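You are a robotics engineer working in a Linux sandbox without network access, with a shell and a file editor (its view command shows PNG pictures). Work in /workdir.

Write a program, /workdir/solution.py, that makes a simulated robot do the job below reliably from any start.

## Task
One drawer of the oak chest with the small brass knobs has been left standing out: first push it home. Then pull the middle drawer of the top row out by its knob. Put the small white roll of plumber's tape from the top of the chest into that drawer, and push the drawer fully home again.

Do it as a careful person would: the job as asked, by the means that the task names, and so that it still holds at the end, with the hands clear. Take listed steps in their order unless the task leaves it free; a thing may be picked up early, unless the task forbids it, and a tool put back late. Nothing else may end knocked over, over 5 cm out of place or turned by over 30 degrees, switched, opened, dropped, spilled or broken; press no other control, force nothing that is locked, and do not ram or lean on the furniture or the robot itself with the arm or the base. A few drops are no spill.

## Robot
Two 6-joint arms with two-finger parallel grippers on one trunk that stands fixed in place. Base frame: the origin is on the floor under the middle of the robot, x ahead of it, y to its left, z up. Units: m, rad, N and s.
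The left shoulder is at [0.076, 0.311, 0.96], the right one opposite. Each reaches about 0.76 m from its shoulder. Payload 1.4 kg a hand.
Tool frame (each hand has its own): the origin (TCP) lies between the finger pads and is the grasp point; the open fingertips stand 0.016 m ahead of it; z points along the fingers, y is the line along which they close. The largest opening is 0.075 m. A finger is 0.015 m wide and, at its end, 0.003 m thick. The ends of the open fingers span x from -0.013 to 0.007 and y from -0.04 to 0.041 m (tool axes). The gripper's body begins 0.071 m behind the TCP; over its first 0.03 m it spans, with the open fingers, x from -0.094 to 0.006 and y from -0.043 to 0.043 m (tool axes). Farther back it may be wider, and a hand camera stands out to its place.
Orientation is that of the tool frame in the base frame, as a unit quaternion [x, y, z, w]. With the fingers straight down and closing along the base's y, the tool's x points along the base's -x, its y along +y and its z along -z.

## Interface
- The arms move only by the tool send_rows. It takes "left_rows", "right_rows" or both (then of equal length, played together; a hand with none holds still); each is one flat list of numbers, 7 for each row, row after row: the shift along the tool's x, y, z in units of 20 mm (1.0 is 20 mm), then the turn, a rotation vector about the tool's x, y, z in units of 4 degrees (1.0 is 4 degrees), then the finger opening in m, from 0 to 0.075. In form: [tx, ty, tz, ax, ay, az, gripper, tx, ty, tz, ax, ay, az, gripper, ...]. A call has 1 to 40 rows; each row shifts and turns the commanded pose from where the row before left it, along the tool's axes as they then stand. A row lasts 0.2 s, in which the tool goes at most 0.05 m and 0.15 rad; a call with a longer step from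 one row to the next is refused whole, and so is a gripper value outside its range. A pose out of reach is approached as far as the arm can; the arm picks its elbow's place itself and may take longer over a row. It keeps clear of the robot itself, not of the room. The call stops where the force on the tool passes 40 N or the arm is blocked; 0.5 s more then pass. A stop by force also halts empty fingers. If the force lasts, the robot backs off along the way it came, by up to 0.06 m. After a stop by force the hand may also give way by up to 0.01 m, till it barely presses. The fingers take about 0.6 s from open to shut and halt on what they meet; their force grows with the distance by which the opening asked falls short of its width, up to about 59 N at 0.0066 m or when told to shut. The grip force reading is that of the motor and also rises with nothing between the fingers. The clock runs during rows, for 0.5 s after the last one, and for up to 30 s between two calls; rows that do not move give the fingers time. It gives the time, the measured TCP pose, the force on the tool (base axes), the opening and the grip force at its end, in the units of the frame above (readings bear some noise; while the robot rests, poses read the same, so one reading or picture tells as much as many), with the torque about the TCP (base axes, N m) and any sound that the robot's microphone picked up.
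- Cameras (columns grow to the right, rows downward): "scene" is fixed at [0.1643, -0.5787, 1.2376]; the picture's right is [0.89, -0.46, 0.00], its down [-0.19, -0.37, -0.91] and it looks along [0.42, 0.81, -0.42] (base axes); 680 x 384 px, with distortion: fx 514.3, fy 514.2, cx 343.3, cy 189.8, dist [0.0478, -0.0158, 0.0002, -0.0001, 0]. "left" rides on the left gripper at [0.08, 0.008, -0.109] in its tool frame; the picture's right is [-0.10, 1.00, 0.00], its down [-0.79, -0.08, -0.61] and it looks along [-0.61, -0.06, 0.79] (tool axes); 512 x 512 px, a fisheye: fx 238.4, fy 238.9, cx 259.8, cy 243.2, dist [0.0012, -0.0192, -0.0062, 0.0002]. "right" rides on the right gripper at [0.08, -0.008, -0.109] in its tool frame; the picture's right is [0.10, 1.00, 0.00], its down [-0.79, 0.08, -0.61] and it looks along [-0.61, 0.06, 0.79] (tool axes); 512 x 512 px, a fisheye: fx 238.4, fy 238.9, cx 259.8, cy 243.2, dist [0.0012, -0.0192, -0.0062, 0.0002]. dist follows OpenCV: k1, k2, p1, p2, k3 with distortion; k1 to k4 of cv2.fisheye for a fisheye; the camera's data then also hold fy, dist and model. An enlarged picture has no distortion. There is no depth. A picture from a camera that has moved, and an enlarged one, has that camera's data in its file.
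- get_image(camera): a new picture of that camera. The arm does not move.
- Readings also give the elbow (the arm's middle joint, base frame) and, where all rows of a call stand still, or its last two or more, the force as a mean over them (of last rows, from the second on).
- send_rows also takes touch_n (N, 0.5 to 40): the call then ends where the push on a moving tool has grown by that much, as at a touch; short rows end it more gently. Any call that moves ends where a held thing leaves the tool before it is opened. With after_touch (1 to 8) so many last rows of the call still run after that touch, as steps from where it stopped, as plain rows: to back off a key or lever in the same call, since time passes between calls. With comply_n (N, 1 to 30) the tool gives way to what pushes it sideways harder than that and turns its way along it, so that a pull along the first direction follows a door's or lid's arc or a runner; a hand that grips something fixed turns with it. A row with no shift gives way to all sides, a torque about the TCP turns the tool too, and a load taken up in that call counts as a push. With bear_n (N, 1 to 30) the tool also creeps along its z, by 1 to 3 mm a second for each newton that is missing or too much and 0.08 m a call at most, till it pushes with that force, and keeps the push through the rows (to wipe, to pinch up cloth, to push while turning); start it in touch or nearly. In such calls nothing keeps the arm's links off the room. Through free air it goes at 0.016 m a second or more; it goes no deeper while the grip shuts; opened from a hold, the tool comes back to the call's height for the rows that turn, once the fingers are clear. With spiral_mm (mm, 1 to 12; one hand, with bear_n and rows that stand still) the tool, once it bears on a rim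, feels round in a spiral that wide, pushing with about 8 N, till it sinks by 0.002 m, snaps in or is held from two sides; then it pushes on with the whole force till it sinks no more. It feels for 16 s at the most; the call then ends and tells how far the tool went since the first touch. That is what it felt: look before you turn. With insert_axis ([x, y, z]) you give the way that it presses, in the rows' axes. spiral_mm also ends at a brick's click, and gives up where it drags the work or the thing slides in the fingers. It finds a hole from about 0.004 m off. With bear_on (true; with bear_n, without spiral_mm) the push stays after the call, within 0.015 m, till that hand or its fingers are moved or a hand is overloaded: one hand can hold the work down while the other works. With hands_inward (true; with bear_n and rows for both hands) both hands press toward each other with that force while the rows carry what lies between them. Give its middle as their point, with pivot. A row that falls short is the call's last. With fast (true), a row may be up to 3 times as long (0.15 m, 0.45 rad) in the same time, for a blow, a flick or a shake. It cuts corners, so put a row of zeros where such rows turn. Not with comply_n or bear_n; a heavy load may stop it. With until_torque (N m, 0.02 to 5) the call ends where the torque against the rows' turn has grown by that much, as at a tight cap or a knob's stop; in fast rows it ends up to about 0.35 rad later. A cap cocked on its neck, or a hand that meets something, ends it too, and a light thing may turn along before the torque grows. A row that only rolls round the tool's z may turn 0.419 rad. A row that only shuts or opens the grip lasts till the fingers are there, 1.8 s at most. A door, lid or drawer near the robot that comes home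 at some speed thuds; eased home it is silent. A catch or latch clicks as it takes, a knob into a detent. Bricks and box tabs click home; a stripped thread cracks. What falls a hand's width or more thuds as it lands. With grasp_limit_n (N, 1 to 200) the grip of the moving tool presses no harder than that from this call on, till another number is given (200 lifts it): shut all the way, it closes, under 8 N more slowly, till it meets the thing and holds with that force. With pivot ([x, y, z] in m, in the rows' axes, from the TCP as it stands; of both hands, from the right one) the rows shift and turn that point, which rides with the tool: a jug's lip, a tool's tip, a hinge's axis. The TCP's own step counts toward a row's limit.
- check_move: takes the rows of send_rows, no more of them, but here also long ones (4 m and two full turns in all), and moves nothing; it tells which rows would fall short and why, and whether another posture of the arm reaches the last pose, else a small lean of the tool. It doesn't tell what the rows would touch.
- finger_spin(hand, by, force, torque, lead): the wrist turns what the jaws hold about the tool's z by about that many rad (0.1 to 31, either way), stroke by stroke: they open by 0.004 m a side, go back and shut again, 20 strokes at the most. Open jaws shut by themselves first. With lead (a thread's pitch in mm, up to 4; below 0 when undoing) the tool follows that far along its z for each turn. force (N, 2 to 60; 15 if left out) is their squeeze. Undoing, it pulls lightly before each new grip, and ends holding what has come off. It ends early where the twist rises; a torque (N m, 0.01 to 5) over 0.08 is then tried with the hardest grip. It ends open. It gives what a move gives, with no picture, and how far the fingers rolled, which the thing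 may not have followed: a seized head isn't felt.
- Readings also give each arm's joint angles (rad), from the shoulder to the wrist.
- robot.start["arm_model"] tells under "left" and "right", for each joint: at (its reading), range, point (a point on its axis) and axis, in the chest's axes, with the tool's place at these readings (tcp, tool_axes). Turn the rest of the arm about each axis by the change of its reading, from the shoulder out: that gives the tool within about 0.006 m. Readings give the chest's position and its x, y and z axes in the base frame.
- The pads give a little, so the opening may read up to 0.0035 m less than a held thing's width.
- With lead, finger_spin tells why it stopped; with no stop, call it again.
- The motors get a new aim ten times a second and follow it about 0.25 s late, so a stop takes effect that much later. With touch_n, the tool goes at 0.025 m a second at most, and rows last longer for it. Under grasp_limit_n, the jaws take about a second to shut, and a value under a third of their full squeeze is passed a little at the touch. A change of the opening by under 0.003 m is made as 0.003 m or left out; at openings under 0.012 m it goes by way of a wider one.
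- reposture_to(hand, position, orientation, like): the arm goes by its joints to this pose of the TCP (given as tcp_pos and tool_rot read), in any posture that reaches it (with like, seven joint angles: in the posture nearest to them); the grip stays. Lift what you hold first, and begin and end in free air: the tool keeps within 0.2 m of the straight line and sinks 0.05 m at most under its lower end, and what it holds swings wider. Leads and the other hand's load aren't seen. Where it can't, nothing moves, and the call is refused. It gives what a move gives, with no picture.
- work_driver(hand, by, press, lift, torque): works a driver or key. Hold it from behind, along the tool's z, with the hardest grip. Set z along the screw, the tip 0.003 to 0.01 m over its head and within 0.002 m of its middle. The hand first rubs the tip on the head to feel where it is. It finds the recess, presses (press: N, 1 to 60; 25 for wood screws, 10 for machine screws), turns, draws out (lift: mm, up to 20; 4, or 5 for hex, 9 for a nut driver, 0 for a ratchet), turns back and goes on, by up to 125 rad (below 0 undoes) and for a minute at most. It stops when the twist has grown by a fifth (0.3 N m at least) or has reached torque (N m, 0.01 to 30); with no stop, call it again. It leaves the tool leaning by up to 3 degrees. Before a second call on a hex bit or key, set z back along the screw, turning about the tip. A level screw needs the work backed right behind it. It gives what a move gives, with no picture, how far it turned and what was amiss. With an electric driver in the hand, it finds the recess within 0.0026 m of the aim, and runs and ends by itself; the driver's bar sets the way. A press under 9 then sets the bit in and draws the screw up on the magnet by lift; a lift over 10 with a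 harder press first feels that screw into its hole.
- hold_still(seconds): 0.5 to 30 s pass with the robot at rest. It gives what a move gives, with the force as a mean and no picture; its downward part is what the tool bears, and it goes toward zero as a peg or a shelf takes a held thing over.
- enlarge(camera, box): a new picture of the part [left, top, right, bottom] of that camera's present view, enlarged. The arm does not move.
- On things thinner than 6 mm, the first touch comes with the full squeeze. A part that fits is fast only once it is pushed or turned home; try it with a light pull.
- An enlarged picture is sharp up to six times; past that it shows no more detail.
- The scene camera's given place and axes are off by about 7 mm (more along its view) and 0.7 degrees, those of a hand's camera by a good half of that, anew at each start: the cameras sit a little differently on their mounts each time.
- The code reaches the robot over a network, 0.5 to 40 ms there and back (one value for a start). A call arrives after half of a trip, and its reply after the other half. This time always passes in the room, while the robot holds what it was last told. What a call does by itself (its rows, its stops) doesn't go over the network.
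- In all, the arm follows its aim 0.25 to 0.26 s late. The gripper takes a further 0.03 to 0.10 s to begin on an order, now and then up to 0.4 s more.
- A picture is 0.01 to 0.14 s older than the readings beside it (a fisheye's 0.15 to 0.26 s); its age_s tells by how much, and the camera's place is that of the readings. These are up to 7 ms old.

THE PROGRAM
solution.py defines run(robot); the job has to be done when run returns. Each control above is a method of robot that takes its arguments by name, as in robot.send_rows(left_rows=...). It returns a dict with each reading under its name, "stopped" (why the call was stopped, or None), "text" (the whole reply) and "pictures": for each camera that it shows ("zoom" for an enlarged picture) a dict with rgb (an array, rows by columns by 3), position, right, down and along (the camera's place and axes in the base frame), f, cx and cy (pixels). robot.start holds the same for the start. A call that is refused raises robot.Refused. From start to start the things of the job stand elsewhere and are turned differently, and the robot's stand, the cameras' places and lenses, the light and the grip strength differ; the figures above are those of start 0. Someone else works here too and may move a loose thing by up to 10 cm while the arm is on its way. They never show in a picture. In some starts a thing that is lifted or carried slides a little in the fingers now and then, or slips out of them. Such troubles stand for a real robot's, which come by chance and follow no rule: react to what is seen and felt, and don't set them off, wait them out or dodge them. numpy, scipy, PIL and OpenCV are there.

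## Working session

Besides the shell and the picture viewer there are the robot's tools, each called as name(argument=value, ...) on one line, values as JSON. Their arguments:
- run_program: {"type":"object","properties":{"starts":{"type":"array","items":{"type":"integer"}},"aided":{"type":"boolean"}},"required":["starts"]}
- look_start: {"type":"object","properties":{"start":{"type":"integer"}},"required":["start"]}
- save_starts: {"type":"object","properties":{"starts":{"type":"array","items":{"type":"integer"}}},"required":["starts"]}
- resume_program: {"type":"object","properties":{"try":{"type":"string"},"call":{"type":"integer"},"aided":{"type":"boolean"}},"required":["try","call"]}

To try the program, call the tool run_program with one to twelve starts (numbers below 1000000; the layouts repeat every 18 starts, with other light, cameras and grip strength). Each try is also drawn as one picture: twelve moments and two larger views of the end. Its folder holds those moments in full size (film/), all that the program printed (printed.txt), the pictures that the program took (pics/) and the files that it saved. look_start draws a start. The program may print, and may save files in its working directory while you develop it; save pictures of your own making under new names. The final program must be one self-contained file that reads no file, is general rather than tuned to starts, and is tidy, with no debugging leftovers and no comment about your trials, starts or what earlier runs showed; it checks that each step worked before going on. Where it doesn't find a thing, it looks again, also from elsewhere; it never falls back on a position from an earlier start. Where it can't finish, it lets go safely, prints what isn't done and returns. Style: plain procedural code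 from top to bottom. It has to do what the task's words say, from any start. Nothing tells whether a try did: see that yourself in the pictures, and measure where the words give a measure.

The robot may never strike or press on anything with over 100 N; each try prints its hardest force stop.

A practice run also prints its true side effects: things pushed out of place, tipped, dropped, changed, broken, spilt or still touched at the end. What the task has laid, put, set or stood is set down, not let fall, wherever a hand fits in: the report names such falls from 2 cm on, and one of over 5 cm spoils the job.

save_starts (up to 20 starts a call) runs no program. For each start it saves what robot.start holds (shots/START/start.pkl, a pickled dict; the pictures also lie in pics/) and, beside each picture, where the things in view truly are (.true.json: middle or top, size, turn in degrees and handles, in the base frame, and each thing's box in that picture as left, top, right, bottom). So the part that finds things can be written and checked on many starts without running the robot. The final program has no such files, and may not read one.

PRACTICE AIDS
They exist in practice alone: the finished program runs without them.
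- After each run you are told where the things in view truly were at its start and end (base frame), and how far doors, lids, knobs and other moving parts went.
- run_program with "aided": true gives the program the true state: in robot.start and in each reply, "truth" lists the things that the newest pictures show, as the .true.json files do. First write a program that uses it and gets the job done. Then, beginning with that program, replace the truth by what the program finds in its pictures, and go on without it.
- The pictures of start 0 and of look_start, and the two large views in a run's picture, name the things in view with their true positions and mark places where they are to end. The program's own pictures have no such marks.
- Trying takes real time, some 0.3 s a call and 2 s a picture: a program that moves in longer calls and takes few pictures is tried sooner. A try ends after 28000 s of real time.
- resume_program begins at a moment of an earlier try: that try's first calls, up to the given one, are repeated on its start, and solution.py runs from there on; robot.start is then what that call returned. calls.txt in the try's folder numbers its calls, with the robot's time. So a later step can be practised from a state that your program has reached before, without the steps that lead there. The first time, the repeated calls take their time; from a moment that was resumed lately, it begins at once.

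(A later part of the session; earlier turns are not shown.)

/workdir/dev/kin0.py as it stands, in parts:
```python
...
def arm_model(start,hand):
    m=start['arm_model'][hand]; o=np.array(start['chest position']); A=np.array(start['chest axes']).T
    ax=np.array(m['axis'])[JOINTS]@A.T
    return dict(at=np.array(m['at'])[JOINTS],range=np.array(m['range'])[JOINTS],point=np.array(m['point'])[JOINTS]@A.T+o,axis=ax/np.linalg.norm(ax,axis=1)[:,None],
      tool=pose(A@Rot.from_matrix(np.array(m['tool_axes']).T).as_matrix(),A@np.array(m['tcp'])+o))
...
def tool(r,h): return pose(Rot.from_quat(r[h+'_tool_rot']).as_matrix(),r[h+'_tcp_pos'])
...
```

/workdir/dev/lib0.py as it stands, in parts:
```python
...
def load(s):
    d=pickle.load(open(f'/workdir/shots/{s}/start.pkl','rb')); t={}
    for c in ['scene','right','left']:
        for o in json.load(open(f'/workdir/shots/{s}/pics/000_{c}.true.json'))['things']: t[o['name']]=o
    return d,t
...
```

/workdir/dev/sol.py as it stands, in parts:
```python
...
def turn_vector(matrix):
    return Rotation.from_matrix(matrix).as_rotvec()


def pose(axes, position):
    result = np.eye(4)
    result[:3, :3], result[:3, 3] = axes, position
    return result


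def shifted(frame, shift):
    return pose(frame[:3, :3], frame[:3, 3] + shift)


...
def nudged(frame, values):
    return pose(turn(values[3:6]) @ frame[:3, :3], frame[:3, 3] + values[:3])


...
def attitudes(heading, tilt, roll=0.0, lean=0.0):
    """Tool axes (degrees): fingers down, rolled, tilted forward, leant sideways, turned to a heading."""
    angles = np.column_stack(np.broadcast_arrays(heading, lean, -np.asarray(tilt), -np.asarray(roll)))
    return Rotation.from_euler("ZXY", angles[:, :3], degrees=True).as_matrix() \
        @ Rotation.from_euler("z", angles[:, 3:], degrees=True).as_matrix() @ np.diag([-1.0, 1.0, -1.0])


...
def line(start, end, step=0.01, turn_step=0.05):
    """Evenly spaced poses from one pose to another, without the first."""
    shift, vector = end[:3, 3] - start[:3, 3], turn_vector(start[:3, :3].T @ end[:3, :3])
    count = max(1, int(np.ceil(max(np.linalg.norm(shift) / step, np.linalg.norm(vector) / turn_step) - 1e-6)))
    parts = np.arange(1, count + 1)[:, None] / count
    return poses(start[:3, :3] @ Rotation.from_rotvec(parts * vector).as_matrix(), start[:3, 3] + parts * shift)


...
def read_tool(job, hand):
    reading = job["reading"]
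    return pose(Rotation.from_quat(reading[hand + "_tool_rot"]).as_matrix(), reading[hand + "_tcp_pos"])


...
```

```bash
cd /workdir && cut -c1-190 runs/009_start13/debug.txt
```

```text
start  elb 0.12 cou 0.0 TAPE [148. -78. 866.] tilt 0
  #1 get_image  elb 0.12 cou 0.0 TAPE [148. -78. 866.] tilt 0
     look right labels 12 used [ 0.1  0.  -0.   0.   0.  -0. ]
  -> find_open_drawer 0
== push_home  0
  -> plan_push right <[-137.1  157.   784.8] h-0 t70 r0> <[-17.1 157.  784.8] h-0 t70 r0>
== travel  right <[-185.1  157.   784.8] h-0 t70 r0>
  #2 5.0 r 12 rows <[-185.2  152.9  785.2] h0 t70 r-0> w0.0 F[-1.8 -4.5  2.3]  ["right joints allow a turn about the tool's z of: [1.571, -2.618]"]
  #3 get_image  elb 0.12 cou 0.0 TAPE [148. -78. 866.] tilt 0
     look right labels 10 used [ 9.2 -6.3 -5.  -2.3  0.3 -0.1]
  #4 7.2 r 4 rows <[-146.6  159.   786.8] h-1 t71 r0> w0.0 F[-2.8 -3.1  2.7]  ["right joints allow a turn about the tool's z of: [1.571, -2.618]"]
  #5 10.3 r 11 rows <[-46.7 159.4 783. ] h1 t69 r-1> w0.0 F[-8.9 -5.5  2.7]  ["right joints allow a turn about the tool's z of: [1.571, -2.443]"]
  #6 13.2 r 10 rows <[-18.5 159.1 782.8] h0 t70 r-0> w0.0 F[-9.2 -6.9  2.8]  ["right joints allow a turn about the tool's z of: [1.745, -2.443]"]
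  #7 14.6 r 2 rows <[-15.8 158.8 783. ] h0 t69 r-2> w0.0 F[-13.   -7.7   5. ]  ["right joints allow a turn about the tool's z of: [1.745, -2.443]", 'heard: thud']
  #8 15.9 r 2 rows <[-15.7 159.5 781.3] h0 t68 r-3> w0.0 F[-17.9 -13.9   6.4]  ["right joints allow a turn about the tool's z of: [1.745, -2.269]"]
  #9 17.2 r 2 rows <[-14.9 160.7 780.4] h1 t68 r-4> w0.0 F[-17.7  -7.8   6.8]  ["right joints allow a turn about the tool's z of: [1.745, -1.047]"]
  #10 18.9 r 4 rows <[-60.3 152.7 772. ] h-0 t69 r-0> w0.0 F[ 3.6  4.  -2.7]  ["right joints allow a turn about the tool's z of: [1.571, -2.443]"]
  #11 20.4 r 2 rows <[-83.1 160.7 779.2] h0 t68 r-3> w0.0 F[ 6.4  7.9 -3.5]  ["right joints allow a turn about the tool's z of: [1.571, -2.443]"]
  #12 get_image  elb -0.0 cou 0.0 TAPE [148. -78. 866.] tilt 0
     look right labels 6 used [ 0.6 -0.1 -1.8 -0.1  0.1  0.7]
  -> measure_drawer 0.0000
== pull_out 
  -> plan_pull right <[-26.   0. 768.] h-0 t60 r0> 0.1900
== travel  right <[-86.   0. 768.] h-0 t60 r0>
  #13 23.2 r 6 rows <[-93.6   2.3 773.1] h-1 t60 r0> w50.4 F[ 3.   1.7 -2.4]  ["right joints allow a turn about the tool's z of: [1.571, -2.443]"]
  #14 24.4 r 1 rows <[-88.1  -1.5 774. ] h-0 t60 r0> w50.4 F[-2.2 -0.9  0.4]  ["right joints allow a turn about the tool's z of: [1.745, -2.443]"]
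  #15 25.5 r 1 rows <[-85.2   0.6 771.2] h-0 t60 r1> w50.4 F[-3.6 -1.   2.4]  ["right joints allow a turn about the tool's z of: [1.745, -2.443]"]
  #16 get_image  elb -0.0 cou 0.0 TAPE [148. -78. 866.] tilt 0
     look right labels 11 used [-0.6  2.3  1.6  0.1  0.2  0.6]
  #17 27.7 r 4 rows <[-52.7   1.9 769.7] h0 t61 r0> w50.4 F[-5.7 -4.   2.3]  ["right joints allow a turn about the tool's z of: [1.745, -2.443]"]
  #18 28.9 r 1 rows <[-52.4   1.3 770. ] h-0 t61 r0> w50.4 F[ 0.  -0.6  2. ]  ["right joints allow a turn about the tool's z of: [1.745, -2.443]"]
  #19 30.0 r 1 rows <[-56.8  -0.5 765.5] h0 t60 r-0> w50.4 F[1.3 1.  1.1]  ["right joints allow a turn about the tool's z of: [1.745, -2.443]"]
  #20 31.7 r 4 rows <[-27.7  -1.8 768. ] h-0 t60 r-0> w50.4 F[-2.6 -1.9  0.8]  ["right joints allow a turn about the tool's z of: [1.745, -2.269]"]
  #21 32.9 r 1 rows <[-26.8  -0.4 767. ] h0 t60 r-0> w50.4 F[-3.1 -2.3  1.9]  ["right joints allow a turn about the tool's z of: [1.745, -2.269]"]
  #22 get_image  elb -0.0 cou 0.0 TAPE [148. -78. 866.] tilt 0
     look right labels 7 used [-0.7  1.6  1.2  0.1  0.2  0.4]
  #23 34.4 r 1 rows <[-26.2   1.1 768.9] h0 t60 r0> w50.4 F[-1.8 -1.7  1.6]  ["right joints allow a turn about the tool's z of: [1.745, -2.269]"]
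  #24 36.1 r 3 rows <[-26.2  -0.1 768.7] h0 t60 r-0> w23.2 F[-3.6 -1.9  2.3]  ["right joints allow a turn about the tool's z of: [1.745, -2.269]"]
  #25 40.8 r 19 rows <[-203.9    2.6  768.9] h-1 t61 r1> w23.2 F[ 7.2  0.2 -0.9]  ["right joints allow a turn about the tool's z of: [1.396, -2.094]"]
  #26 42.2 r 2 rows <[-216.7    2.6  769.1] h-1 t61 r1> w23.2 F[ 8.   0.8 -1.1]  ["right joints allow a turn about the tool's z of: [1.396, -1.92]"]
  #27 43.5 r 2 rows <[-214.9    0.2  768.7] h-1 t61 r0> w23.2 F[-2.4 -3.2  1.8]  ["right joints allow a turn about the tool's z of: [1.396, -2.094]"]
  #28 45.6 r 3 rows <[-215.3    0.6  769. ] h-1 t61 r0> w50.1 F[ 0.1 -0.1 -1.5]  ["right joints allow a turn about the tool's z of: [1.396, -2.269]"]
  #29 47.8 r 6 rows <[-242.7    3.3  815.3] h0 t59 r-1> w50.1 F[ 2.7  2.7 -3.2]  ["right joints allow a turn about the tool's z of: [1.396, -2.443]"]
  #30 get_image  elb -0.0 cou 0.1878 TAPE [148.2 -78.  866. ] tilt 0
     look right labels 12 used [ 0.7 -0.8 -0.1 -0.1 -0.2  0.1]
  -> measure_drawer 0.1882
  -> plan_pull right <[-214.2    0.   768. ] h-0 t60 r0> 0.1900
== put_tape_away 
  #31 get_image  elb -0.0 cou 0.1878 TAPE [148.2 -78.  866. ] tilt 0
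     look right labels 12 used [ 0.  -0.1 -0.  -0.  -0.   0. ]
  -> search_tape [  61. -169.  860.] 0.3252969
  -> search_tape [-46.2  48.  736. ] 0.12618096
== travel  right <[-25.2   7.1 991.9] h-0 t45 r0>
  #32 52.8 r 12 rows <[-27.9   2.8 999.9] h-1 t46 r1> w75.0 F[-3.8 -2.7 -0.2]  ["right joints allow a turn about the tool's z of: [1.571, -2.443]"]
  #33 53.9 r 1 rows <[-24.4   5.6 989.1] h-0 t45 r0> w75.0 F[-1.2  0.5 -0.8]  ["right joints allow a turn about the tool's z of: [1.571, -2.443]"]
  #34 get_image  elb -0.0 cou 0.1878 TAPE [148.2 -78.  866. ] tilt 0
     look right labels 3 used [-2.7  1.4  1.6  0.1  0.2  0.1]
  -> search_tape [145. -76. 860.] 0.9992197
  -> search_tape [-67.2 -24.  736. ] 0.18507814
  -> fit_tape [147.8 -77.7 858.6] 0.9315
  -> find_tape [145. -76. 860.]
  -> plan_grasp None None
== drag_nearer  [145. -76. 860.]
  -> plan_drag right <[133.8 -80.1 873.7] h110 t48 r-48> [-80. -49.   0.]
== travel  right <[  68.  -104.   963.7] h110 t48 r-48>
  #35 58.6 r 16 rows <[  59.6 -116.4  954.5] h110 t46 r-46> w75.0 F[-0.8  0.8 -0.2]  ["right joints allow a turn about the tool's z of: [3.665, -0.349]"]
  #36 59.9 r 2 rows <[  66.6 -108.4  963.6] h110 t48 r-48> w75.0 F[-6.1 -2.7  0.3]  ["right joints allow a turn about the tool's z of: [3.665, -0.349]"]
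  #37 get_image  elb -0.0 cou 0.1878 TAPE [148.2 -78.  866. ] tilt 0
     look right labels 0 UNUSED [0. 0. 0. 0. 0. 0.]
  #38 enlarge  elb -0.0 cou 0.1878 TAPE [148.2 -78.  866. ] tilt 0
  -> search_tape [154. -79. 860.] 0.99998116
  -> fit_tape [154.1 -78.9 860.2] 0.7567
  -> sight_tape [154.1 -78.9 860.2]
  #39 62.6 r 8 rows <[138.  -85.5 938.3] h110 t49 r-49> w75.0 F[-2.7 -1.1  0.2]  ["right joints allow a turn about the tool's z of: [0.175, -0.349]"]
  #40 63.8 r 1 rows <[129.1 -88.1 907.5] h110 t45 r-45> w75.0 F[ 9.8  1.2 -0.1]  ["right joints allow a turn about the tool's z of: [0.175, -0.349]"]
  #41 65.3 r 3 rows <[135.  -86.4 940.2] h110 t49 r-49> w75.0 F[-2.2 -0.6 -1.3]  ["right joints allow a turn about the tool's z of: [0.175, -0.349]"]
  #42 66.4 r 1 rows <[134.9 -85.9 941.7] h110 t49 r-49> w75.0 F[7.1 1.5 0.7]  ["right joints allow a turn about the tool's z of: [0.175, -0.349]"]
  #43 get_image  elb -0.0 cou 0.1878 TAPE [148.2 -78.  866. ] tilt 0
     look right labels 0 UNUSED [0. 0. 0. 0. 0. 0.]
  #44 enlarge  elb -0.0 cou 0.1878 TAPE [148.2 -78.  866. ] tilt 0
  -> search_tape [154.1 -78.9 860.2] 0.9996939
  -> fit_tape [155.1 -78.6 861.6] 0.7367
  -> sight_tape [155.1 -78.6 861.6]
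  #45 68.5 r 3 rows <[134.7 -85.9 940.1] h110 t49 r-49> w0.0 F[-2.  -2.  -0.3]  ["right joints allow a turn about the tool's z of: [0.175, -0.349]"]
  #46 70.5 r 5 rows <[142.  -82.8 906.6] h110 t49 r-49> w0.0 F[-7.7 -1.8 -1. ]  ["right joints allow a turn about the tool's z of: [0.175, -0.349]"]
  #47 71.8 r 2 rows <[144.9 -82.  899.8] h110 t49 r-49> w0.0 F[-6.8 -2.5  1.1]  ["right joints allow a turn about the tool's z of: [0.175, -0.349]"]
  #48 72.9 r 1 rows <[144.6 -82.2 892.8] h110 t48 r-48> w0.0 F[-7.9 -2.4  0.1]  ["right joints allow a turn about the tool's z of: [0.175, -0.349]"]
  #49 74.1 r 1 rows <[144.2 -82.2 892.6] h110 t48 r-48> w0.0 F[-4.2 -0.9 -0.4]  ["right joints allow a turn about the tool's z of: [0.175, -0.349]"]
  #50 75.6 r 3 rows <[146.2 -82.2 877.1] h110 t48 r-48> w0.0 F[5.8 1.9 1.6]  ["right joints allow a turn about the tool's z of: [0.175, -0.349]"]
  #51 76.7 r 1 rows <[146.7 -81.8 877.1] h110 t49 r-49> w0.0 F[8.2 3.3 0.7]  ["right joints allow a turn about the tool's z of: [0.175, -0.349]"]
  #52 77.9 r 1 rows <[144.4 -82.3 876.8] h110 t48 r-48> w0.0 F[-3.6 -1.3 -0.9]  ["right joints allow a turn about the tool's z of: [0.175, -0.349]"]
  #53 81.2 r 12 rows <[  64.5 -126.5  878.7] h110 t48 r-48> w0.0 F[5.1 1.9 0.5]  ["right joints allow a turn about the tool's z of: [3.665, -0.349]"]
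  #54 83.3 r 6 rows <[  57.2 -129.5  919.5] h110 t45 r-45> w0.0 F[-0.5 -0.1 -3.1]  ["right joints allow a turn about the tool's z of: [3.665, -0.349]"]
  #55 84.8 r 3 rows <[  64.3 -127.3  936.9] h110 t47 r-47> w0.0 F[ 2.5  1.3 -1.6]  ["right joints allow a turn about the tool's z of: [3.665, -0.349]"]
  #56 get_image  elb -0.0 cou 0.1878 TAPE [  70.2 -116.   866. ] tilt 0
     look right labels 0 UNUSED [0. 0. 0. 0. 0. 0.]
  -> search_tape [  79. -121.  860.] 0.9997998
  -> search_tape [-61.2 -33.  736. ] 0.2652693
  -> fit_tape [  78.  -119.3  860. ] 0.9018
  -> find_tape [  79. -121.  860.]
  -> plan_release <[-60.8 -23.  762.4] h80 t31 r-10> 0.6719
  -> plan_grasp right <[  72.5 -122.2  877.1] h10 t46 r0>
== take_tape  right <[  72.5 -122.2  877.1] h10 t46 r0> [  79. -121.  860.]
== travel  right <[   3.5 -134.3  937.1] h10 t46 r0>
  #57 90.1 r 15 rows <[  14.  -148.2  946.6] h10 t46 r-1> w75.0 F[ 2.   1.4 -0.3]  ["right joints allow a turn about the tool's z of: [2.094, -2.094]"]
  #58 91.5 r 2 rows <[   2.9 -137.6  935.5] h9 t46 r-0> w75.0 F[ 5.8  0.6 -0.1]  ["right joints allow a turn about the tool's z of: [2.094, -2.094]"]
  #59 get_image  elb -0.0 cou 0.1878 TAPE [  70.2 -116.   866. ] tilt 0
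     look right labels 3 used [-2.  -0.3  1.6  0.4  0.2 -0.1]
  #60 enlarge  elb -0.0 cou 0.1878 TAPE [  70.2 -116.   866. ] tilt 0
  -> search_tape [  70. -115.  860.] 0.99990964
  -> fit_tape [  70.7 -116.   859.3] 0.8743
  -> sight_tape [  70.7 -116.   859.3]
  #61 94.3 r 7 rows <[  56.6 -120.1  920.8] h10 t48 r0> w75.0 F[-7.5 -1.7 -1.6]  ["right joints allow a turn about the tool's z of: [2.094, -2.094]"]
  #62 95.6 r 2 rows <[  54.1 -117.   905.5] h10 t46 r-0> w75.0 F[-6.8 -1.6 -1.4]  ["right joints allow a turn about the tool's z of: [2.094, -2.094]"]
  #63 get_image  elb -0.0 cou 0.1878 TAPE [  70.2 -116.   866. ] tilt 0
     look right labels 0 UNUSED [0. 0. 0. 0. 0. 0.]
  #64 enlarge  elb -0.0 cou 0.1878 TAPE [  70.2 -116.   866. ] tilt 0
  -> search_tape [  64.7 -116.   859.3] 0.9998755
  -> fit_tape [  72.6 -115.4  857. ] 0.9081
  -> sight_tape [  72.6 -115.4  857. ]
  #65 97.4 r 3 rows <[  64.7 -116.   893.5] h10 t46 r0> w75.0 F[-8.4 -1.9 -0.9]  ["right joints allow a turn about the tool's z of: [2.094, -2.094]"]
  #66 99.1 r 4 rows <[  67.2 -115.7  877.1] h10 t46 r-0> w75.0 F[-2.4 -0.2  1.6]  ["right joints allow a turn about the tool's z of: [2.094, -2.094]"]
  #67 100.2 r 1 rows <[  66.5 -116.3  874. ] h10 t46 r0> w75.0 F[1.6 0.6 2.2]  ["right joints allow a turn about the tool's z of: [2.094, -2.094]"]
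  #68 102.8 r 3 rows <[  66.5 -116.5  873.8] h10 t46 r-0> w50.4 F[-2.8 -0.5  0.9]  ["right joints allow a turn about the tool's z of: [2.094, -2.094]"]
  #69 104.5 r 4 rows <[  64.  -117.7  892.6] h10 t45 r-0> w50.4 F[-2.9 -0.3 -2. ]  ["right joints allow a turn about the tool's z of: [2.094, -2.094]"]
  #70 105.8 r 2 rows <[  66.1 -116.1  906.4] h10 t45 r0> w50.4 F[-0.9  0.  -3. ]  ["right joints allow a turn about the tool's z of: [2.094, -2.094]"]
  -> take_tape True
== set_into_drawer  right
  -> plan_release <[-66.2 -24.  758.7] h90 t35 r0> 0.6707
== travel  right <[-66.2 -24.  917.7] h90 t35 r0> 0.0800
  #71 110.5 r 13 rows <[-74.9 -34.7 933. ] h89 t36 r-1> w50.4 F[-0.8 -0.7  0. ]  ["right joints allow a turn about the tool's z of: [0.698, -0.873]"]
  #72 112.0 r 3 rows <[-67.2 -22.8 917.7] h90 t36 r0> w50.4 F[-7.4 -3.3 -2.6]  ["right joints allow a turn about the tool's z of: [0.349, -0.873]"]
  #73 get_image  elb -0.0 cou 0.1878 TAPE [-69.8 -20.  909. ] tilt 10
     look right labels 0 UNUSED [0. 0. 0. 0. 0. 0.]
  #74 114.0 r 4 rows <[-67.8 -23.5 874.7] h90 t35 r1> w50.4 F[1.1 0.8 0.1]  ["right joints allow a turn about the tool's z of: [0.698, -0.873]"]
  #75 115.1 r 1 rows <[-66.5 -23.7 875.3] h90 t35 r1> w50.4 F[ 2.8  1.1 -1.2]  ["right joints allow a turn about the tool's z of: [0.698, -0.873]"]
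  #76 116.3 r 1 rows <[-65.8 -24.1 879. ] h90 t35 r-0> w50.4 F[-0.1 -0.2 -0.7]  ["right joints allow a turn about the tool's z of: [0.873, -0.873]"]
  #77 118.0 r 4 rows <[-64.3 -24.4 851.5] h90 t35 r-1> w50.4 F[-0.3 -0.2  0.3]  ["right joints allow a turn about the tool's z of: [3.316, -0.873]"]
  #78 119.1 r 1 rows <[-64.2 -24.5 845.7] h90 t35 r-1> w50.4 F[1.3 0.5 2. ]  ["right joints allow a turn about the tool's z of: [3.316, -0.873]"]
  #79 120.3 r 1 rows <[-66.9 -24.2 841.6] h90 t35 r0> w50.4 F[-4.1 -1.6  0.8]  ["right joints allow a turn about the tool's z of: [3.316, -0.873]"]
  #80 122.0 r 4 rows <[-65.7 -22.6 806.7] h90 t35 r0> w50.4 F[-2.2 -0.4  1.1]  ["right joints allow a turn about the tool's z of: [3.316, -0.873]"]
  #81 123.7 r 4 rows <[-65.9 -22.7 767.9] h90 t35 r-0> w50.4 F[0.3 0.1 2.3]  ["right joints allow a turn about the tool's z of: [3.316, -0.873]"]
  #82 125.6 r 5 rows <[-66.4 -22.9 754.9] h90 t36 r-0> w50.4 F[-3.7 -0.5  2.7]  ["right joints allow a turn about the tool's z of: [3.316, -0.873]"]
== let_go  right 0.0600 0.1629
  #83 127.8 r 3 rows <[-66.3 -22.8 755.5] h90 t36 r-0> w60.5 F[-0.7  0.2  1. ]  ["right joints allow a turn about the tool's z of: [3.316, -0.873]"]
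  #84 129.3 r 3 rows <[-74.2 -27.  764.1] h90 t34 r2> w60.5 F[ 0.  -0.1 -2. ]  ["right joints allow a turn about the tool's z of: [3.316, -0.873]"]
  #85 131.3 r 5 rows <[-64.2 -22.8 822.6] h90 t36 r-1> w60.5 F[ 3.9  1.5 -1.2]  ["right joints allow a turn about the tool's z of: [3.316, -0.873]"]
  #86 132.8 r 3 rows <[-66.3 -23.7 850.8] h90 t36 r-0> w60.5 F[-0.9 -0.3 -3.5]  ["right joints allow a turn about the tool's z of: [3.316, -0.873]"]
  #87 134.3 r 3 rows <[-66.6 -23.2 886.8] h90 t36 r-0> w60.5 F[-0.4  0.1 -1.8]  ["right joints allow a turn about the tool's z of: [0.698, -0.873]"]
  #88 135.9 r 3 rows <[-62.7 -22.1 933.6] h90 t36 r-2> w60.5 F[-6.8 -2.  -2.1]  ["right joints allow a turn about the tool's z of: [0.175, -0.873]"]
  #89 get_image  elb -0.0 cou 0.1878 TAPE [-73.8 -19.  742. ] tilt 0
     look right labels 1 used [-0.4  0.5  0.3  0.  -0.   0. ]
  -> search_tape [ 22. 182. 860.] 0.23089392
  -> search_tape [-70.2 -18.  736. ] 0.99773794
  -> fit_tape [-69.9 -16.  733.3] 0.7706
  -> find_tape [-70.2 -18.  736. ]
== push_home  1
  -> plan_push right <[-205.3  -60.   784.8] h-0 t70 r0> <[-17.1 -60.  784.8] h-0 t70 r0>
== travel  right <[-251.9  -60.   795.2] h-0 t70 r0>
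  #90 140.6 r 15 rows <[-247.3  -66.5  798.1] h0 t67 r-2> w0.0 F[-0.8 -2.4  4.3]  ["right joints allow a turn about the tool's z of: [1.396, -1.571]"]
  #91 141.7 r 1 rows <[-249.3  -56.8  796.6] h-0 t71 r0> w0.0 F[0.7 0.2 2.7]  ["right joints allow a turn about the tool's z of: [1.047, -1.047]"]
  #92 get_image  elb -0.0 cou 0.1878 TAPE [-73.8 -19.  742. ] tilt 0
     look right labels 11 used [ 1.1  0.4  0.4 -0.1 -0.1  0.1]
  #93 143.9 r 4 rows <[-215.4  -60.3  786.6] h-0 t70 r1> w0.0 F[-2.8 -0.2  2.4]  ["right joints allow a turn about the tool's z of: [0.873, -1.222]"]
  #94 148.7 r 19 rows <[-45.8 -60.7 775.7] h0 t69 r-1> w0.0 F[-9.4 -2.6  5.3]  ["right joints allow a turn about the tool's z of: [1.92, -2.269]"]
  #95 151.8 r 11 rows <[-21.7 -61.1 776.4] h0 t68 r-1> w0.0 F[-8.5 -1.2  3.7]  ["right joints allow a turn about the tool's z of: [1.92, -2.094]"]
  #96 153.1 r 2 rows <[-16.9 -60.9 776.1] h0 t68 r-1> w0.0 F[-13.3  -2.5   4.5]  ["right joints allow a turn about the tool's z of: [1.92, -2.094]", 'heard: thud']
  #97 154.5 r 2 rows <[-16.7 -60.7 774.2] h0 t67 r-2> w0.0 F[-17.7  -3.5   7.4]  ["right joints allow a turn about the tool's z of: [1.92, -2.094]"]
  #98 155.8 r 2 rows <[-16.4 -60.  771.2] h1 t66 r-2> w0.0 F[-21.7  -4.7   9. ]  ["right joints allow a turn about the tool's z of: [1.92, -2.094]"]
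  #99 157.5 r 4 rows <[-60.2 -62.2 775. ] h-0 t69 r-1> w0.0 F[ 3.7  2.9 -3.2]  ["right joints allow a turn about the tool's z of: [1.92, -2.269]"]
  #100 158.9 r 2 rows <[-83.8 -59.  774.5] h1 t67 r-1> w0.0 F[ 3.8  1.5 -5.3]  ["right joints allow a turn about the tool's z of: [1.745, -2.269]"]
  #101 get_image  elb -0.0 cou -0.0 TAPE [115. -19. 742.] tilt 0
     look right labels 9 used [ 0.3 -0.7 -0.   0.   0.   0.1]
  -> measure_drawer 0.0000
== travel  right <[-325.5 -425.4 1024. ] h-30 t14 r-0>
  #102 163.7 r 17 rows <[-325.2 -417.6 1028.1] h-31 t14 r1> w0.0 F[-2.   2.3 -3.1]  ["right joints allow a turn about the tool's z of: [2.269, -1.92]"]
  #103 164.9 r 1 rows <[-325.2 -423.6 1024.9] h-30 t14 r0> w0.0 F[-2.2  2.3 -2.8]  ["right joints allow a turn about the tool's z of: [2.269, -1.92]"]
```

View /workdir/runs/009_start13/film.png

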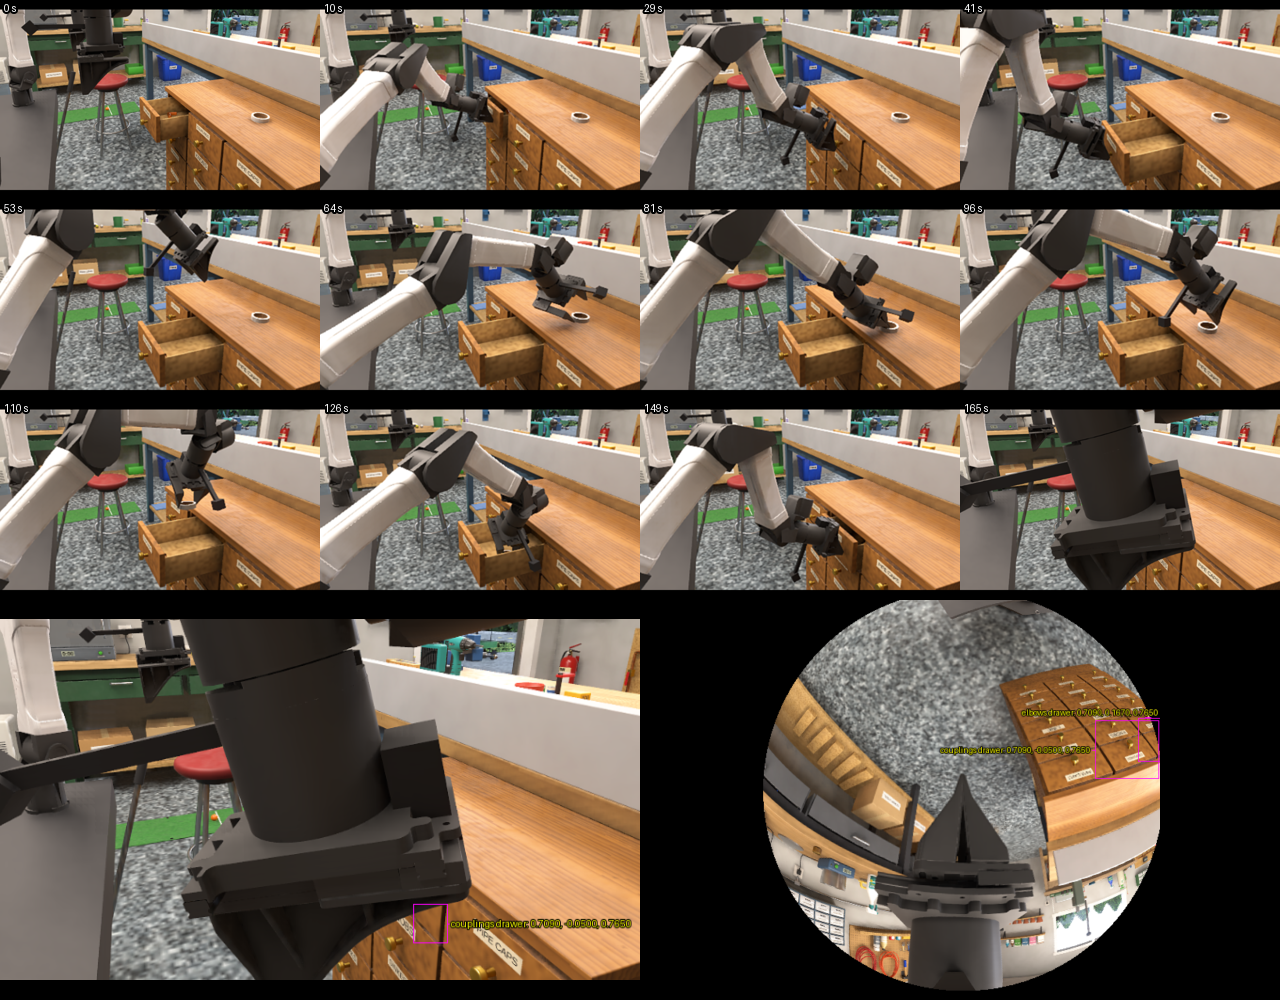

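```bash
cd /workdir && cat > dev/probe.py <<'E'

import pickle, time
def run(robot):
    r=robot.start; log=[]; rng=np.random.default_rng(1); h='right'; job=dict(reading=r)
    cmd=read_tool(job,h)
    r=robot.reposture_to(hand=h,position=list(r[h+'_tcp_pos']),orientation=list(r[h+'_tool_rot'])); print(r['text']); log.append((cmd,r,0))
    def go(T,speed):
        nonlocal cmd
        rows=[]
        for t in line(cmd,T,0.2*speed,min(1.5*speed,0.12)):
            s=np.linalg.inv(cmd)@t; cmd=t; rows+=[*s[:3,3]/0.02,*np.degrees(turn_vector(s[:3,:3]))/4,0.075]
        r=robot.send_rows(right_rows=[float(x) for x in rows]+[0,0,0,0,0,0,0.075]*2); log.append((cmd,r,speed))
    for he,ti,p in ((0,30,[0.38,-0.2,0.95]),(0,50,[0.66,-0.2,0.97]),(0,60,[0.45,-0.2,0.85]),(90,35,[0.48,-0.1,0.93])):
        T=pose(attitudes([he],ti)[0],p); go(T,0.15)
        for d,sp in ((0.04*Z,0.05),(0*Z,0.05),(0*Z,0.05),(-0.003*Z,0.05),(-0.006*Z,0.05),(-0.03*Z,0.02),(-0.03*Z,0.02),(-0.06*X,0.05),(0*X,0.05),(0.05*Y,0.05),(-0.03*Y,0.15),(0*X,0.02)): go(shifted(T,d),sp)
        for v in (0.15*X,-0.15*X,0.15*Z,-0.15*Z,-0.15*Y,0*Y): go(nudged(T,np.r_[0,0,0,v]),0.03)
        if p[0]>0.6: go(shifted(T,-0.2*X),0.15)
    pickle.dump(log,open('log.pkl','wb'))
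E
cat dev/sol.py dev/probe.py > solution.py; cat > dev/t17.py <<'E'
from sol import *
import pickle,kin0,sys
from lib0 import load
np.set_printoptions(precision=0,suppress=True,linewidth=200,formatter={'float':lambda x:'%4.0f'%x})
out=[]
for f in sys.argv[1:]:
    L=pickle.load(open(f+'/log.pkl','rb')); m=kin0.arm_model(load(int(f.split('start')[1]))[0],'right'); pq=None; o=[]
    for cmd,r,sp in L:
        q=np.array(r['right_joint angles'])[kin0.JOINTS]; qm,_=kin0.ik(m,kin0.tool(r,'right'),q); qc,_=kin0.ik(m,cmd,q)
        if pq is not None: o.append(f'{sp:.2f} mv{1000*np.clip(q-pq,-.999,.999)} lag{1000*(qc-qm)}')
        pq=q
    out.append(o)
for l in zip(*out): print(' | '.join(l))
E
```

```text
(no output)
```

run_program(starts=[13,0], aided=true)

```text
start 13: the program ran to its end; ended at 143 s after 78 calls; force stops 0; side effects: none; picture: runs/010_start13/film.png
truly, at the start (base frame, m): elbows drawer middle [0.589, 0.167, 0.765], slid to 0.12 (shut 0.0, open 0.2); couplings drawer middle [0.709, -0.05, 0.765], slid to 0.0 (shut 0.0, open 0.2); thread tape middle [0.753, -0.128, 0.866], turned -7.0 degrees
truly, at the end (base frame, m): elbows drawer middle [0.589, 0.167, 0.765], slid to 0.12 (shut 0.0, open 0.2); couplings drawer middle [0.709, -0.05, 0.765], slid to 0.0 (shut 0.0, open 0.2); thread tape middle [0.753, -0.128, 0.866], turned -7.0 degrees; pipe caps drawer middle [0.709, -0.267, 0.765], slid to 0.0 (shut 0.0, open 0.2); knobs drawer middle [0.709, -0.05, 0.655], slid to 0.0 (shut 0.0, open 0.2); copper elbow middle [0.539, 0.231, 0.744], turned -83.0 degrees; brackets drawer middle [0.709, -0.267, 0.655], slid to 0.0 (shut 0.0, open 0.2); copper elbow middle [0.617, 0.231, 0.744], turned -105.0 degrees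; hinges drawer middle [0.709, 0.167, 0.655], slid to 0.0 (shut 0.0, open 0.2)
truly, parts that move: elbows drawer slides from 0 (shut) to 200 (open) mm: 120 at the start, 120 to 120 on the way, 120 at the end; couplings drawer slides from 0 (shut) to 200 (open) mm: 0 at the start, 0 to 0 on the way, 0 at the end; pipe caps drawer slides from 0 (shut) to 200 (open) mm: 0 at the start, 0 to 0 on the way, 0 at the end; brackets drawer slides from 0 (shut) to 200 (open) mm: 0 at the start, 0 to 0 on the way, 0 at the end; knobs drawer slides from 0 (shut) to 200 (open) mm: 0 at the start, 0 to 0 on the way, 0 at the end; line drawer slides from 0 (shut) to 200 (open) mm: 0 at the start, 0 to 0 on the way, 0 at the end; sinkers drawer slides from 0 (shut) to 200 (open) mm: 0 at the start, 0 to 0 on the way, 0 at the end; hinges drawer slides from 0 (shut) to 200 (open) mm: 0 at the start, 0 to 0 on the way, 0 at the end
time_s: 0.8
left_tcp_pos: [0.2607, 0.4628, 1.0284]
left_tool_rot: [-0.002, 1.0, 0.005, 0.001]
left_contact_force: [0.3, -0.1, 0.0]
left_wrist_torque: [0.03, -0.01, -0.02]
left_gripper_width: 0.075
left_gripper_force: 0.1
left_joint angles: [-0.583, 0.093, 0.0, 1.536, 1.508, 1.578, -0.579]
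left_elbow: [0.0971, 0.3239, 1.2229]
right_tcp_pos: [0.2583, -0.0895, 1.029]
right_tool_rot: [-0.002, 1.0, 0.001, 0.003]
right_contact_force: [-0.2, -0.3, 0.7]
right_wrist_torque: [-0.03, 0.01, 0.0]
right_gripper_width: 0.075
right_gripper_force: 0.0
right_joint angles: [0.717, 0.201, 0.0, 1.408, 1.527, 1.573, 0.714]
right_elbow: [0.1149, -0.2521, 1.2191]
chest position: [-0.0, 0.0, 0.96]
chest axes: [[1.0, 0.0, 0.0], [0.0, 1.0, 0.0], [0.0, 0.0, 1.0]]

start 0: the program ran to its end; ended at 145 s after 78 calls; force stops 0; side effects: none; picture: runs/010_start0/film.png
truly, at the start (base frame, m): elbows drawer middle [0.639, 0.167, 0.765], slid to 0.12 (shut 0.0, open 0.2); couplings drawer middle [0.759, -0.05, 0.765], slid to 0.0 (shut 0.0, open 0.2); thread tape middle [0.692, -0.04, 0.866], turned -38.0 degrees
truly, at the end (base frame, m): elbows drawer middle [0.639, 0.167, 0.765], slid to 0.12 (shut 0.0, open 0.2); couplings drawer middle [0.759, -0.05, 0.765], slid to 0.0 (shut 0.0, open 0.2); thread tape middle [0.692, -0.04, 0.866], turned -38.0 degrees; pipe caps drawer middle [0.759, -0.267, 0.765], slid to 0.0 (shut 0.0, open 0.2); copper elbow middle [0.667, 0.172, 0.744], turned -95.0 degrees; copper elbow middle [0.589, 0.231, 0.744], turned -83.0 degrees; knobs drawer middle [0.759, -0.05, 0.655], slid to 0.0 (shut 0.0, open 0.2); copper elbow middle [0.667, 0.231, 0.744], turned -105.0 degrees; brackets drawer middle [0.759, -0.267, 0.655], slid to 0.0 (shut 0.0, open 0.2)
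truly, parts that move: elbows drawer slides from 0 (shut) to 200 (open) mm: 120 at the start, 120 to 120 on the way, 120 at the end; couplings drawer slides from 0 (shut) to 200 (open) mm: 0 at the start, 0 to 0 on the way, 0 at the end; pipe caps drawer slides from 0 (shut) to 200 (open) mm: 0 at the start, 0 to 0 on the way, 0 at the end; brackets drawer slides from 0 (shut) to 200 (open) mm: 0 at the start, 0 to 0 on the way, 0 at the end; knobs drawer slides from 0 (shut) to 200 (open) mm: 0 at the start, 0 to 0 on the way, 0 at the end; line drawer slides from 0 (shut) to 200 (open) mm: 0 at the start, 0 to 0 on the way, 0 at the end; sinkers drawer slides from 0 (shut) to 200 (open) mm: 0 at the start, 0 to 0 on the way, 0 at the end
time_s: 0.8
left_tcp_pos: [0.2545, 0.4697, 1.0272]
left_tool_rot: [-0.001, 1.0, 0.007, 0.0]
left_contact_force: [0.4, -0.8, 0.3]
left_wrist_torque: [-0.01, 0.0, 0.01]
left_gripper_width: 0.0749
left_gripper_force: 0.1
left_joint angles: [-0.613, 0.086, 0.0, 1.55, 1.499, 1.581, -0.611]
left_elbow: [0.0949, 0.3241, 1.2229]
right_tcp_pos: [0.2562, -0.0958, 1.029]
right_tool_rot: [-0.003, 1.0, -0.002, 0.003]
right_contact_force: [0.2, -0.2, 0.1]
right_wrist_torque: [0.0, -0.02, -0.04]
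right_gripper_width: 0.0749
right_gripper_force: 0.0
right_joint angles: [0.709, 0.183, 0.0, 1.429, 1.529, 1.576, 0.703]
right_elbow: [0.1119, -0.2562, 1.2201]
chest position: [0.0, -0.0001, 0.9599]
chest axes: [[1.0, 0.0, 0.0], [0.0, 1.0, 0.0], [0.0, 0.0, 1.0]]
```

```bash
cd /workdir/dev && python t17.py ../runs/010_start13 ../runs/010_start0
```

```text
0.15 mv[-364 -241  611 -855  171 -402] lag[  -4   -4    5  -10   -0   -7] | 0.15 mv[-365 -209  589 -868  161 -399] lag[   6  -17    7    1    7    2]
0.05 mv[   0  -12 -125  141   -2   -1] lag[  -3   -3  -18   12    1   -6] | 0.05 mv[   2  -18 -131  151    0    0] lag[   3  -14   -8   11    5    3]
0.05 mv[  -2    0  125 -145    2   -2] lag[  -2    9    7   -7   -1   -5] | 0.05 mv[   1    2  127 -140    0    0] lag[   2    1    8   -6    7    3]
0.05 mv[   0    0    0    0    0    0] lag[  -2    9    7   -7   -1   -5] | 0.05 mv[   0    0    0    0    0    0] lag[   2    1    8   -6    7    3]
0.05 mv[   0    3    9  -12    0    0] lag[  -2    7    7   -5   -1   -5] | 0.05 mv[   0    0   12  -12    0    0] lag[   2    1    8   -9    8    3]
0.05 mv[   0    2   11  -12    0    0] lag[  -1    8    7   -5   -1   -5] | 0.05 mv[   0    2    4  -11    0    0] lag[   2    2   13  -11    6    1]
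0.02 mv[  -2   21   80 -101   -2   -2] lag[   1   11    2   -4    1   -2] | 0.02 mv[   0   19   82  -97    0    0] lag[   2    6    9  -11    6    0]
0.02 mv[   0    0    0    0    0    0] lag[   1   11    2   -4    1   -2] | 0.02 mv[   0    0    0    0    0    0] lag[   2    6    9  -11    6    0]
0.05 mv[  82 -229   84  162   33   72] lag[   3   -2   -1   11    7    4] | 0.05 mv[  82 -227   82  153   38   71] lag[   7  -10    8    8   11    9]
0.05 mv[ -80  201 -164  -38  -30  -68] lag[  -1   11  -14   -3   -1   -4] | 0.05 mv[ -75  199 -164  -30  -26  -61] lag[  -6    7   -8  -12   -8  -10]
0.05 mv[ 143   85  -89   17   60  125] lag[   6   10  -12    9    8    4] | 0.05 mv[ 143   80  -75    9   56  124] lag[   2   12  -20   11    8    4]
0.15 mv[-248 -103   97  -24 -110 -220] lag[   4  -10   15  -11    0   -1] | 0.15 mv[-237  -97  101  -30 -100 -208] lag[ -12  -14    4   -2  -13  -15]
0.02 mv[ 100   20   -8    0   40   84] lag[   3    9  -14    3    7    4] | 0.02 mv[  86   21  -26    4   30   70] lag[   5    2   -7    6    9    5]
0.03 mv[ -75  -20   31  -53 -155    4] lag[  -4   -9    2    0   -2    1] | 0.03 mv[ -75  -23   33  -44 -154    7] lag[  -3  -13   12  -10   -3   -1]
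0.03 mv[ 153   74  -87  109  317    3] lag[   2    7   -8    4    3    3] | 0.03 mv[ 153   73  -86  102  314   -3] lag[   2    4   -5    6    6    7]
0.03 mv[ -92  -44   49  -68 -230 -148] lag[  -5  -12    7   -8   -6   -5] | 0.03 mv[ -94  -52   58  -72 -228 -143] lag[  -4   -7    2   -4  -10   -7]
0.03 mv[  35   11  -25   45  148  298] lag[   3    5   -5    7    6    3] | 0.03 mv[  38   17  -24   49  148  298] lag[   2    3   -7    5    8    1]
0.03 mv[  10 -116  162 -204   -9 -152] lag[   2   -8   10  -11   -4   -4] | 0.03 mv[  11 -113  160 -206   -9 -152] lag[   2  -11    9   -9   -1   -5]
0.03 mv[ -24   96 -136  167  -57    0] lag[  -2    7   -9    6   -4    1] | 0.03 mv[ -23   92 -138  167  -52    2] lag[  -7    7   -8    7  -11   -3]
0.15 mv[-147  796 -999 -162  -18 -167] lag[  -8   18  -14    5   -9  -10] | 0.15 mv[-155  803 -999 -157  -26 -175] lag[  -4   13   -8    5   -7   -7]
0.05 mv[  -5   40 -237  192   -3   -2] lag[  -4    5   13   -7   -6   -9] | 0.05 mv[   1   30 -211  180    0    0] lag[  -5    9   -4    4   -8   -7]
0.05 mv[   0   -1  208 -169    0    0] lag[  -4  -20   16  -18   -6   -8] | 0.05 mv[  -1   -7  194 -164    0    0] lag[  -3  -12   13  -15   -4   -7]
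0.05 mv[   0    0    0    0    0    0] lag[  -4  -20   16  -18   -6   -8] | 0.05 mv[   0    0    0    0    0    0] lag[  -3  -12   13  -14   -4   -7]
0.05 mv[   0   -2    9  -11    0    0] lag[  -3  -20   16  -16   -3   -8] | 0.05 mv[   0   -2   24  -16    0    0] lag[  -4   -9   -2   -8   -6   -7]
0.05 mv[   0    0   15  -14    0    0] lag[  -4  -19   13  -14   -4   -8] | 0.05 mv[   0    0    7  -12    0    0] lag[  -4  -11    6  -11   -7   -9]
0.02 mv[   0    0   93  -96    0    0] lag[  -5  -14   10  -13   -7   -9] | 0.02 mv[   0   -2   84  -87    0    0] lag[  -3   -2    5  -12   -5   -6]
0.02 mv[   0    0    0    0    0    0] lag[  -5  -14   10  -13   -7   -9] | 0.02 mv[   0    0    0    0    0    0] lag[  -3   -2    5  -12   -5   -6]
0.05 mv[  19 -272  326  -52    9    5] lag[   3  -13   -0   -3    5    4] | 0.05 mv[  19 -254  309  -42   10    6] lag[   4  -18   16  -15    1    6]
0.05 mv[ -21  237 -410  141  -11  -10] lag[  -2   14  -13   11   -5   -3] | 0.05 mv[ -18  233 -409  141   -8   -6] lag[  -6   11   -1   -2   -8   -6]
0.05 mv[  87   75 -138   74   59   51] lag[   5   13  -10    8    7    8] | 0.05 mv[  82   79 -131   65   54   48] lag[   6    7   -2    7    8    8]
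0.15 mv[-148  -66  150  -74 -103  -89] lag[  -0  -21   19  -13   -6   -3] | 0.15 mv[-141  -85  177  -82  -98  -86] lag[  -4   -7   -2   -4  -10   -7]
0.02 mv[  54    1  -22    7   34   27] lag[   5    4   -4    4    5    7] | 0.02 mv[  51    5  -34    9   30   24] lag[   3   15  -13    9    5    6]
0.03 mv[ -31   -1   38  -31 -114   86] lag[  -4  -18    6   -7   -8    8] | 0.03 mv[ -33   -2   35  -30 -116   86] lag[  -4   -8    4   -7   -6    9]
0.03 mv[  73   22  -82   63  241 -161] lag[   2   11   -8    5    4   -4] | 0.03 mv[  73   35  -90   66  241 -159] lag[   3    9   -4    3    6   -6]
0.03 mv[ -61  -12   59  -46 -251  -29] lag[  -5  -15   -2    1   -6   -3] | 0.03 mv[ -59   -9   49  -33 -248  -28] lag[  -6  -20   13  -11   -8   -7]
0.03 mv[  50   16  -73   67  262  228] lag[   2   12   -9    8    1    3] | 0.03 mv[  48    2  -44   42  257  224] lag[   1   17  -21   18    5    5]
0.03 mv[ -15 -121  345 -372 -107 -129] lag[  -3  -13   -4   -1   -2   -6] | 0.03 mv[ -14 -110  326 -359  -98 -128] lag[  -6  -18    4   -4  -10   -7]
0.03 mv[  -7   95 -291  319  -21   11] lag[  -5    5   -1    5   -6    1] | 0.03 mv[  -8   82 -267  303  -22    4] lag[  -4   16  -24   21   -8    8]
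0.15 mv[ 124 -749  999 -262   87   85] lag[  -4  -16    9   -6   -0   -1] | 0.15 mv[ 117 -742  999 -258   78   90] lag[   2  -13    3    8    7    1]
0.15 mv[  28  218  475 -879   60  -19] lag[   4    2    2    2    5   -7] | 0.15 mv[  29  224  470 -880   56  -24] lag[  11   -2    7    8   16   -1]
0.05 mv[   0 -141  -40  197    0    0] lag[   3   -9  -11    5    2   -8] | 0.05 mv[   7 -145  -33  196    7    0] lag[   5   -8  -16   19   10    0]
0.05 mv[   1  134   40 -190    1    0] lag[   3    7    5  -10    3   -8] | 0.05 mv[   2  139   38 -190    2    2] lag[   1    2    2    2    4   -3]
0.05 mv[   0    0    0    0    0    0] lag[   3    7    5  -10    3   -8] | 0.05 mv[   0    0    0    0    0    0] lag[   1    2    2    2    4   -3]
0.05 mv[   0   16    1  -16    0    0] lag[   3    5    5   -9    5   -6] | 0.05 mv[   0   14    2  -16    0    0] lag[   0    2    4   -2    4   -3]
0.05 mv[   0   14    2  -17    0    0] lag[   2    3    6   -6    4   -6] | 0.05 mv[   0   11    0  -11    0    0] lag[   1    5    5   -4    4   -2]
0.02 mv[   2  106   16 -119    2    0] lag[   2    5    6  -10    4   -7] | 0.02 mv[   0  106   19 -125    1    0] lag[   2    6    1   -2    5   -2]
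0.02 mv[   0    0    0    0    0    0] lag[   2    5    6  -10    4   -7] | 0.02 mv[   0    0    0    0    0    0] lag[   2    6    1   -2    5   -2]
0.05 mv[  94 -291  195  112   79   45] lag[  -1  -14    6   11    2   -2] | 0.05 mv[  89 -293  194  111   74   43] lag[   3  -13    1   24    7    6]
0.05 mv[ -89  162 -202   17  -70  -43] lag[  -5    0   -9   15   -6  -10] | 0.05 mv[ -85  155 -201   28  -67  -42] lag[  -2    9  -13   13   -2   -3]
0.05 mv[ 147   54 -101   80  117   78] lag[   3    3   -1    3    7    1] | 0.05 mv[ 155   62  -99   72  124   84] lag[  -4    4  -10   17    3    2]
0.15 mv[-248  -61  125  -90 -204 -132] lag[  -6  -16    8   -5   -8  -10] | 0.15 mv[-253  -72  131  -86 -204 -134] lag[  -7   -4   -5   -3  -11   -9]
0.02 mv[  91    5  -28   14   71   42] lag[   7    3   -5    8    8    3] | 0.02 mv[  92   21  -34    4   70   40] lag[   4   -1  -11   23    9    6]
0.03 mv[ -51    0   27  -42 -111   87] lag[  -4   -4    0    3   -4    9] | 0.03 mv[ -49    0   13  -21 -106   94] lag[  -8   -8    8   -6   -8    6]
0.03 mv[ 107   21  -55   71  232 -171] lag[   8    4   -8   10   13   -5] | 0.03 mv[ 110   16  -46   70  233 -171] lag[   0    7  -10    7    5   -9]
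0.03 mv[-109  -10   46  -64 -290  -23] lag[  -3  -17    1    7   -4   -2] | 0.03 mv[-113   -6   42  -68 -291  -22] lag[  -7  -20    3    5  -10   -5]
0.03 mv[ 112    5  -63  113  349  230] lag[   4    6   -4    3    4    1] | 0.03 mv[ 110   11  -57   94  339  218] lag[   1   -4   -8   25    5    8]
0.03 mv[ -26   73  141 -408 -115 -151] lag[  -5    0    9  -10  -12   -9] | 0.03 mv[ -25   61  137 -388 -110 -142] lag[ -11    1    6   -6  -16  -12]
0.03 mv[ -23  -69  -90  321  -51   29] lag[  -5  -16  -10   17   -6    1] | 0.03 mv[ -22  -70  -87  318  -49   27] lag[  -8  -14  -14   22  -10    3]
0.15 mv[ -38  366 -999  999 -879 -999] lag[   1   16  -20   21   -8  -13] | 0.15 mv[ -42  372 -999  999 -880 -999] lag[   1   17  -27   23  -11  -10]
0.05 mv[  -2    5 -160  162   -2   -7] lag[   3   20  -32   24   -6   -7] | 0.05 mv[  -2    5 -169  161    0   -2] lag[   1   18  -28   24  -10  -10]
0.05 mv[   2    0  137 -145    0    1] lag[   1   12   -0    5   -6   -8] | 0.05 mv[   2    0  145 -145    0    0] lag[   1   10   -2    5  -11   -9]
0.05 mv[   0    0    0    0    0    0] lag[   1   12   -0    5   -6   -8] | 0.05 mv[   0    0    0    0    0    0] lag[   1   10   -2    5  -11   -9]
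0.05 mv[   0    2   13  -10    0    0] lag[   1   13   -2    6   -6   -8] | 0.05 mv[   0    0   14   -9    0    0] lag[   1   11   -6    5  -10  -10]
0.05 mv[   0    0   10  -11    0    0] lag[   2   11    3   -0   -5   -6] | 0.05 mv[   0    0    5   -9    0    0] lag[   1   11    1    1  -11   -9]
0.02 mv[  -2    9   77  -89    0    0] lag[   2   13    1    2   -6   -7] | 0.02 mv[   0   12   80  -96    0    0] lag[   1   11   -2    8  -11   -9]
0.02 mv[   0    0    0    0    0    0] lag[   2   13    1    2   -6   -7] | 0.02 mv[   0    0    0    0    0    0] lag[   1   11   -2    8  -11   -9]
0.05 mv[  49 -229  270  -47    0   49] lag[   2  -11   -3    6    5    1] | 0.05 mv[  51 -225  262  -45   -2   51] lag[  -2  -17    1   12   -0   -5]
0.05 mv[ -44  215 -343  142    0  -47] lag[  -4   15  -24   19   -6   -8] | 0.05 mv[ -42  203 -331  138    2  -46] lag[  -9   18  -28   24  -12  -14]
0.05 mv[  98   66 -109  -13   14  108] lag[   3   14  -18    6    7    1] | 0.05 mv[  90   76 -128   -2    9  102] lag[   4    9   -9    4    6    3]
0.15 mv[-164  -63  124   44  -25 -185] lag[  -2  -12   -4   21   -9  -10] | 0.15 mv[-160  -68  126   49  -23 -180] lag[  -4  -12    8   10  -11  -13]
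0.02 mv[  61    0  -24  -16    0   68] lag[   2   10  -14    2    5   -1] | 0.02 mv[  63    2  -18  -25    0   68] lag[  -2   10  -13    7    3   -6]
0.03 mv[ -43   -8   87  -96 -138   -8] lag[  -6  -15   -1    4  -11  -14] | 0.03 mv[ -46  -16   96 -104 -136   -9] lag[  -7  -12   -3    8  -11  -14]
0.03 mv[  97   57 -197  184  287   29] lag[   1   14  -18   16    5    5] | 0.03 mv[  98   65 -206  192  286   35] lag[  -1   14  -19   20    2   -5]
0.03 mv[ -49   21  -14   50 -161 -193] lag[  -7   18  -24   24   -8  -10] | 0.03 mv[ -51   24  -15   57 -160 -206] lag[  -9   13  -17   16  -14  -10]
0.03 mv[   4 -103  209 -270   51  347] lag[   1  -21    9   -3    8    4] | 0.03 mv[   6 -113  223 -282   45  354] lag[  -1  -14   -0    5    9   -1]
0.03 mv[   9  -75  130 -100   14 -164] lag[   2  -16    1   -0    3   -9] | 0.03 mv[  10  -72  121 -100   19 -164] lag[  -1  -16    4    1   -0  -10]
0.03 mv[  -7  107 -215  222  -39   -4] lag[  -8   13  -16   16  -10   -7] | 0.03 mv[ -12  107 -212  227  -42   -7] lag[  -7   14  -17   13   -9   -8]
```

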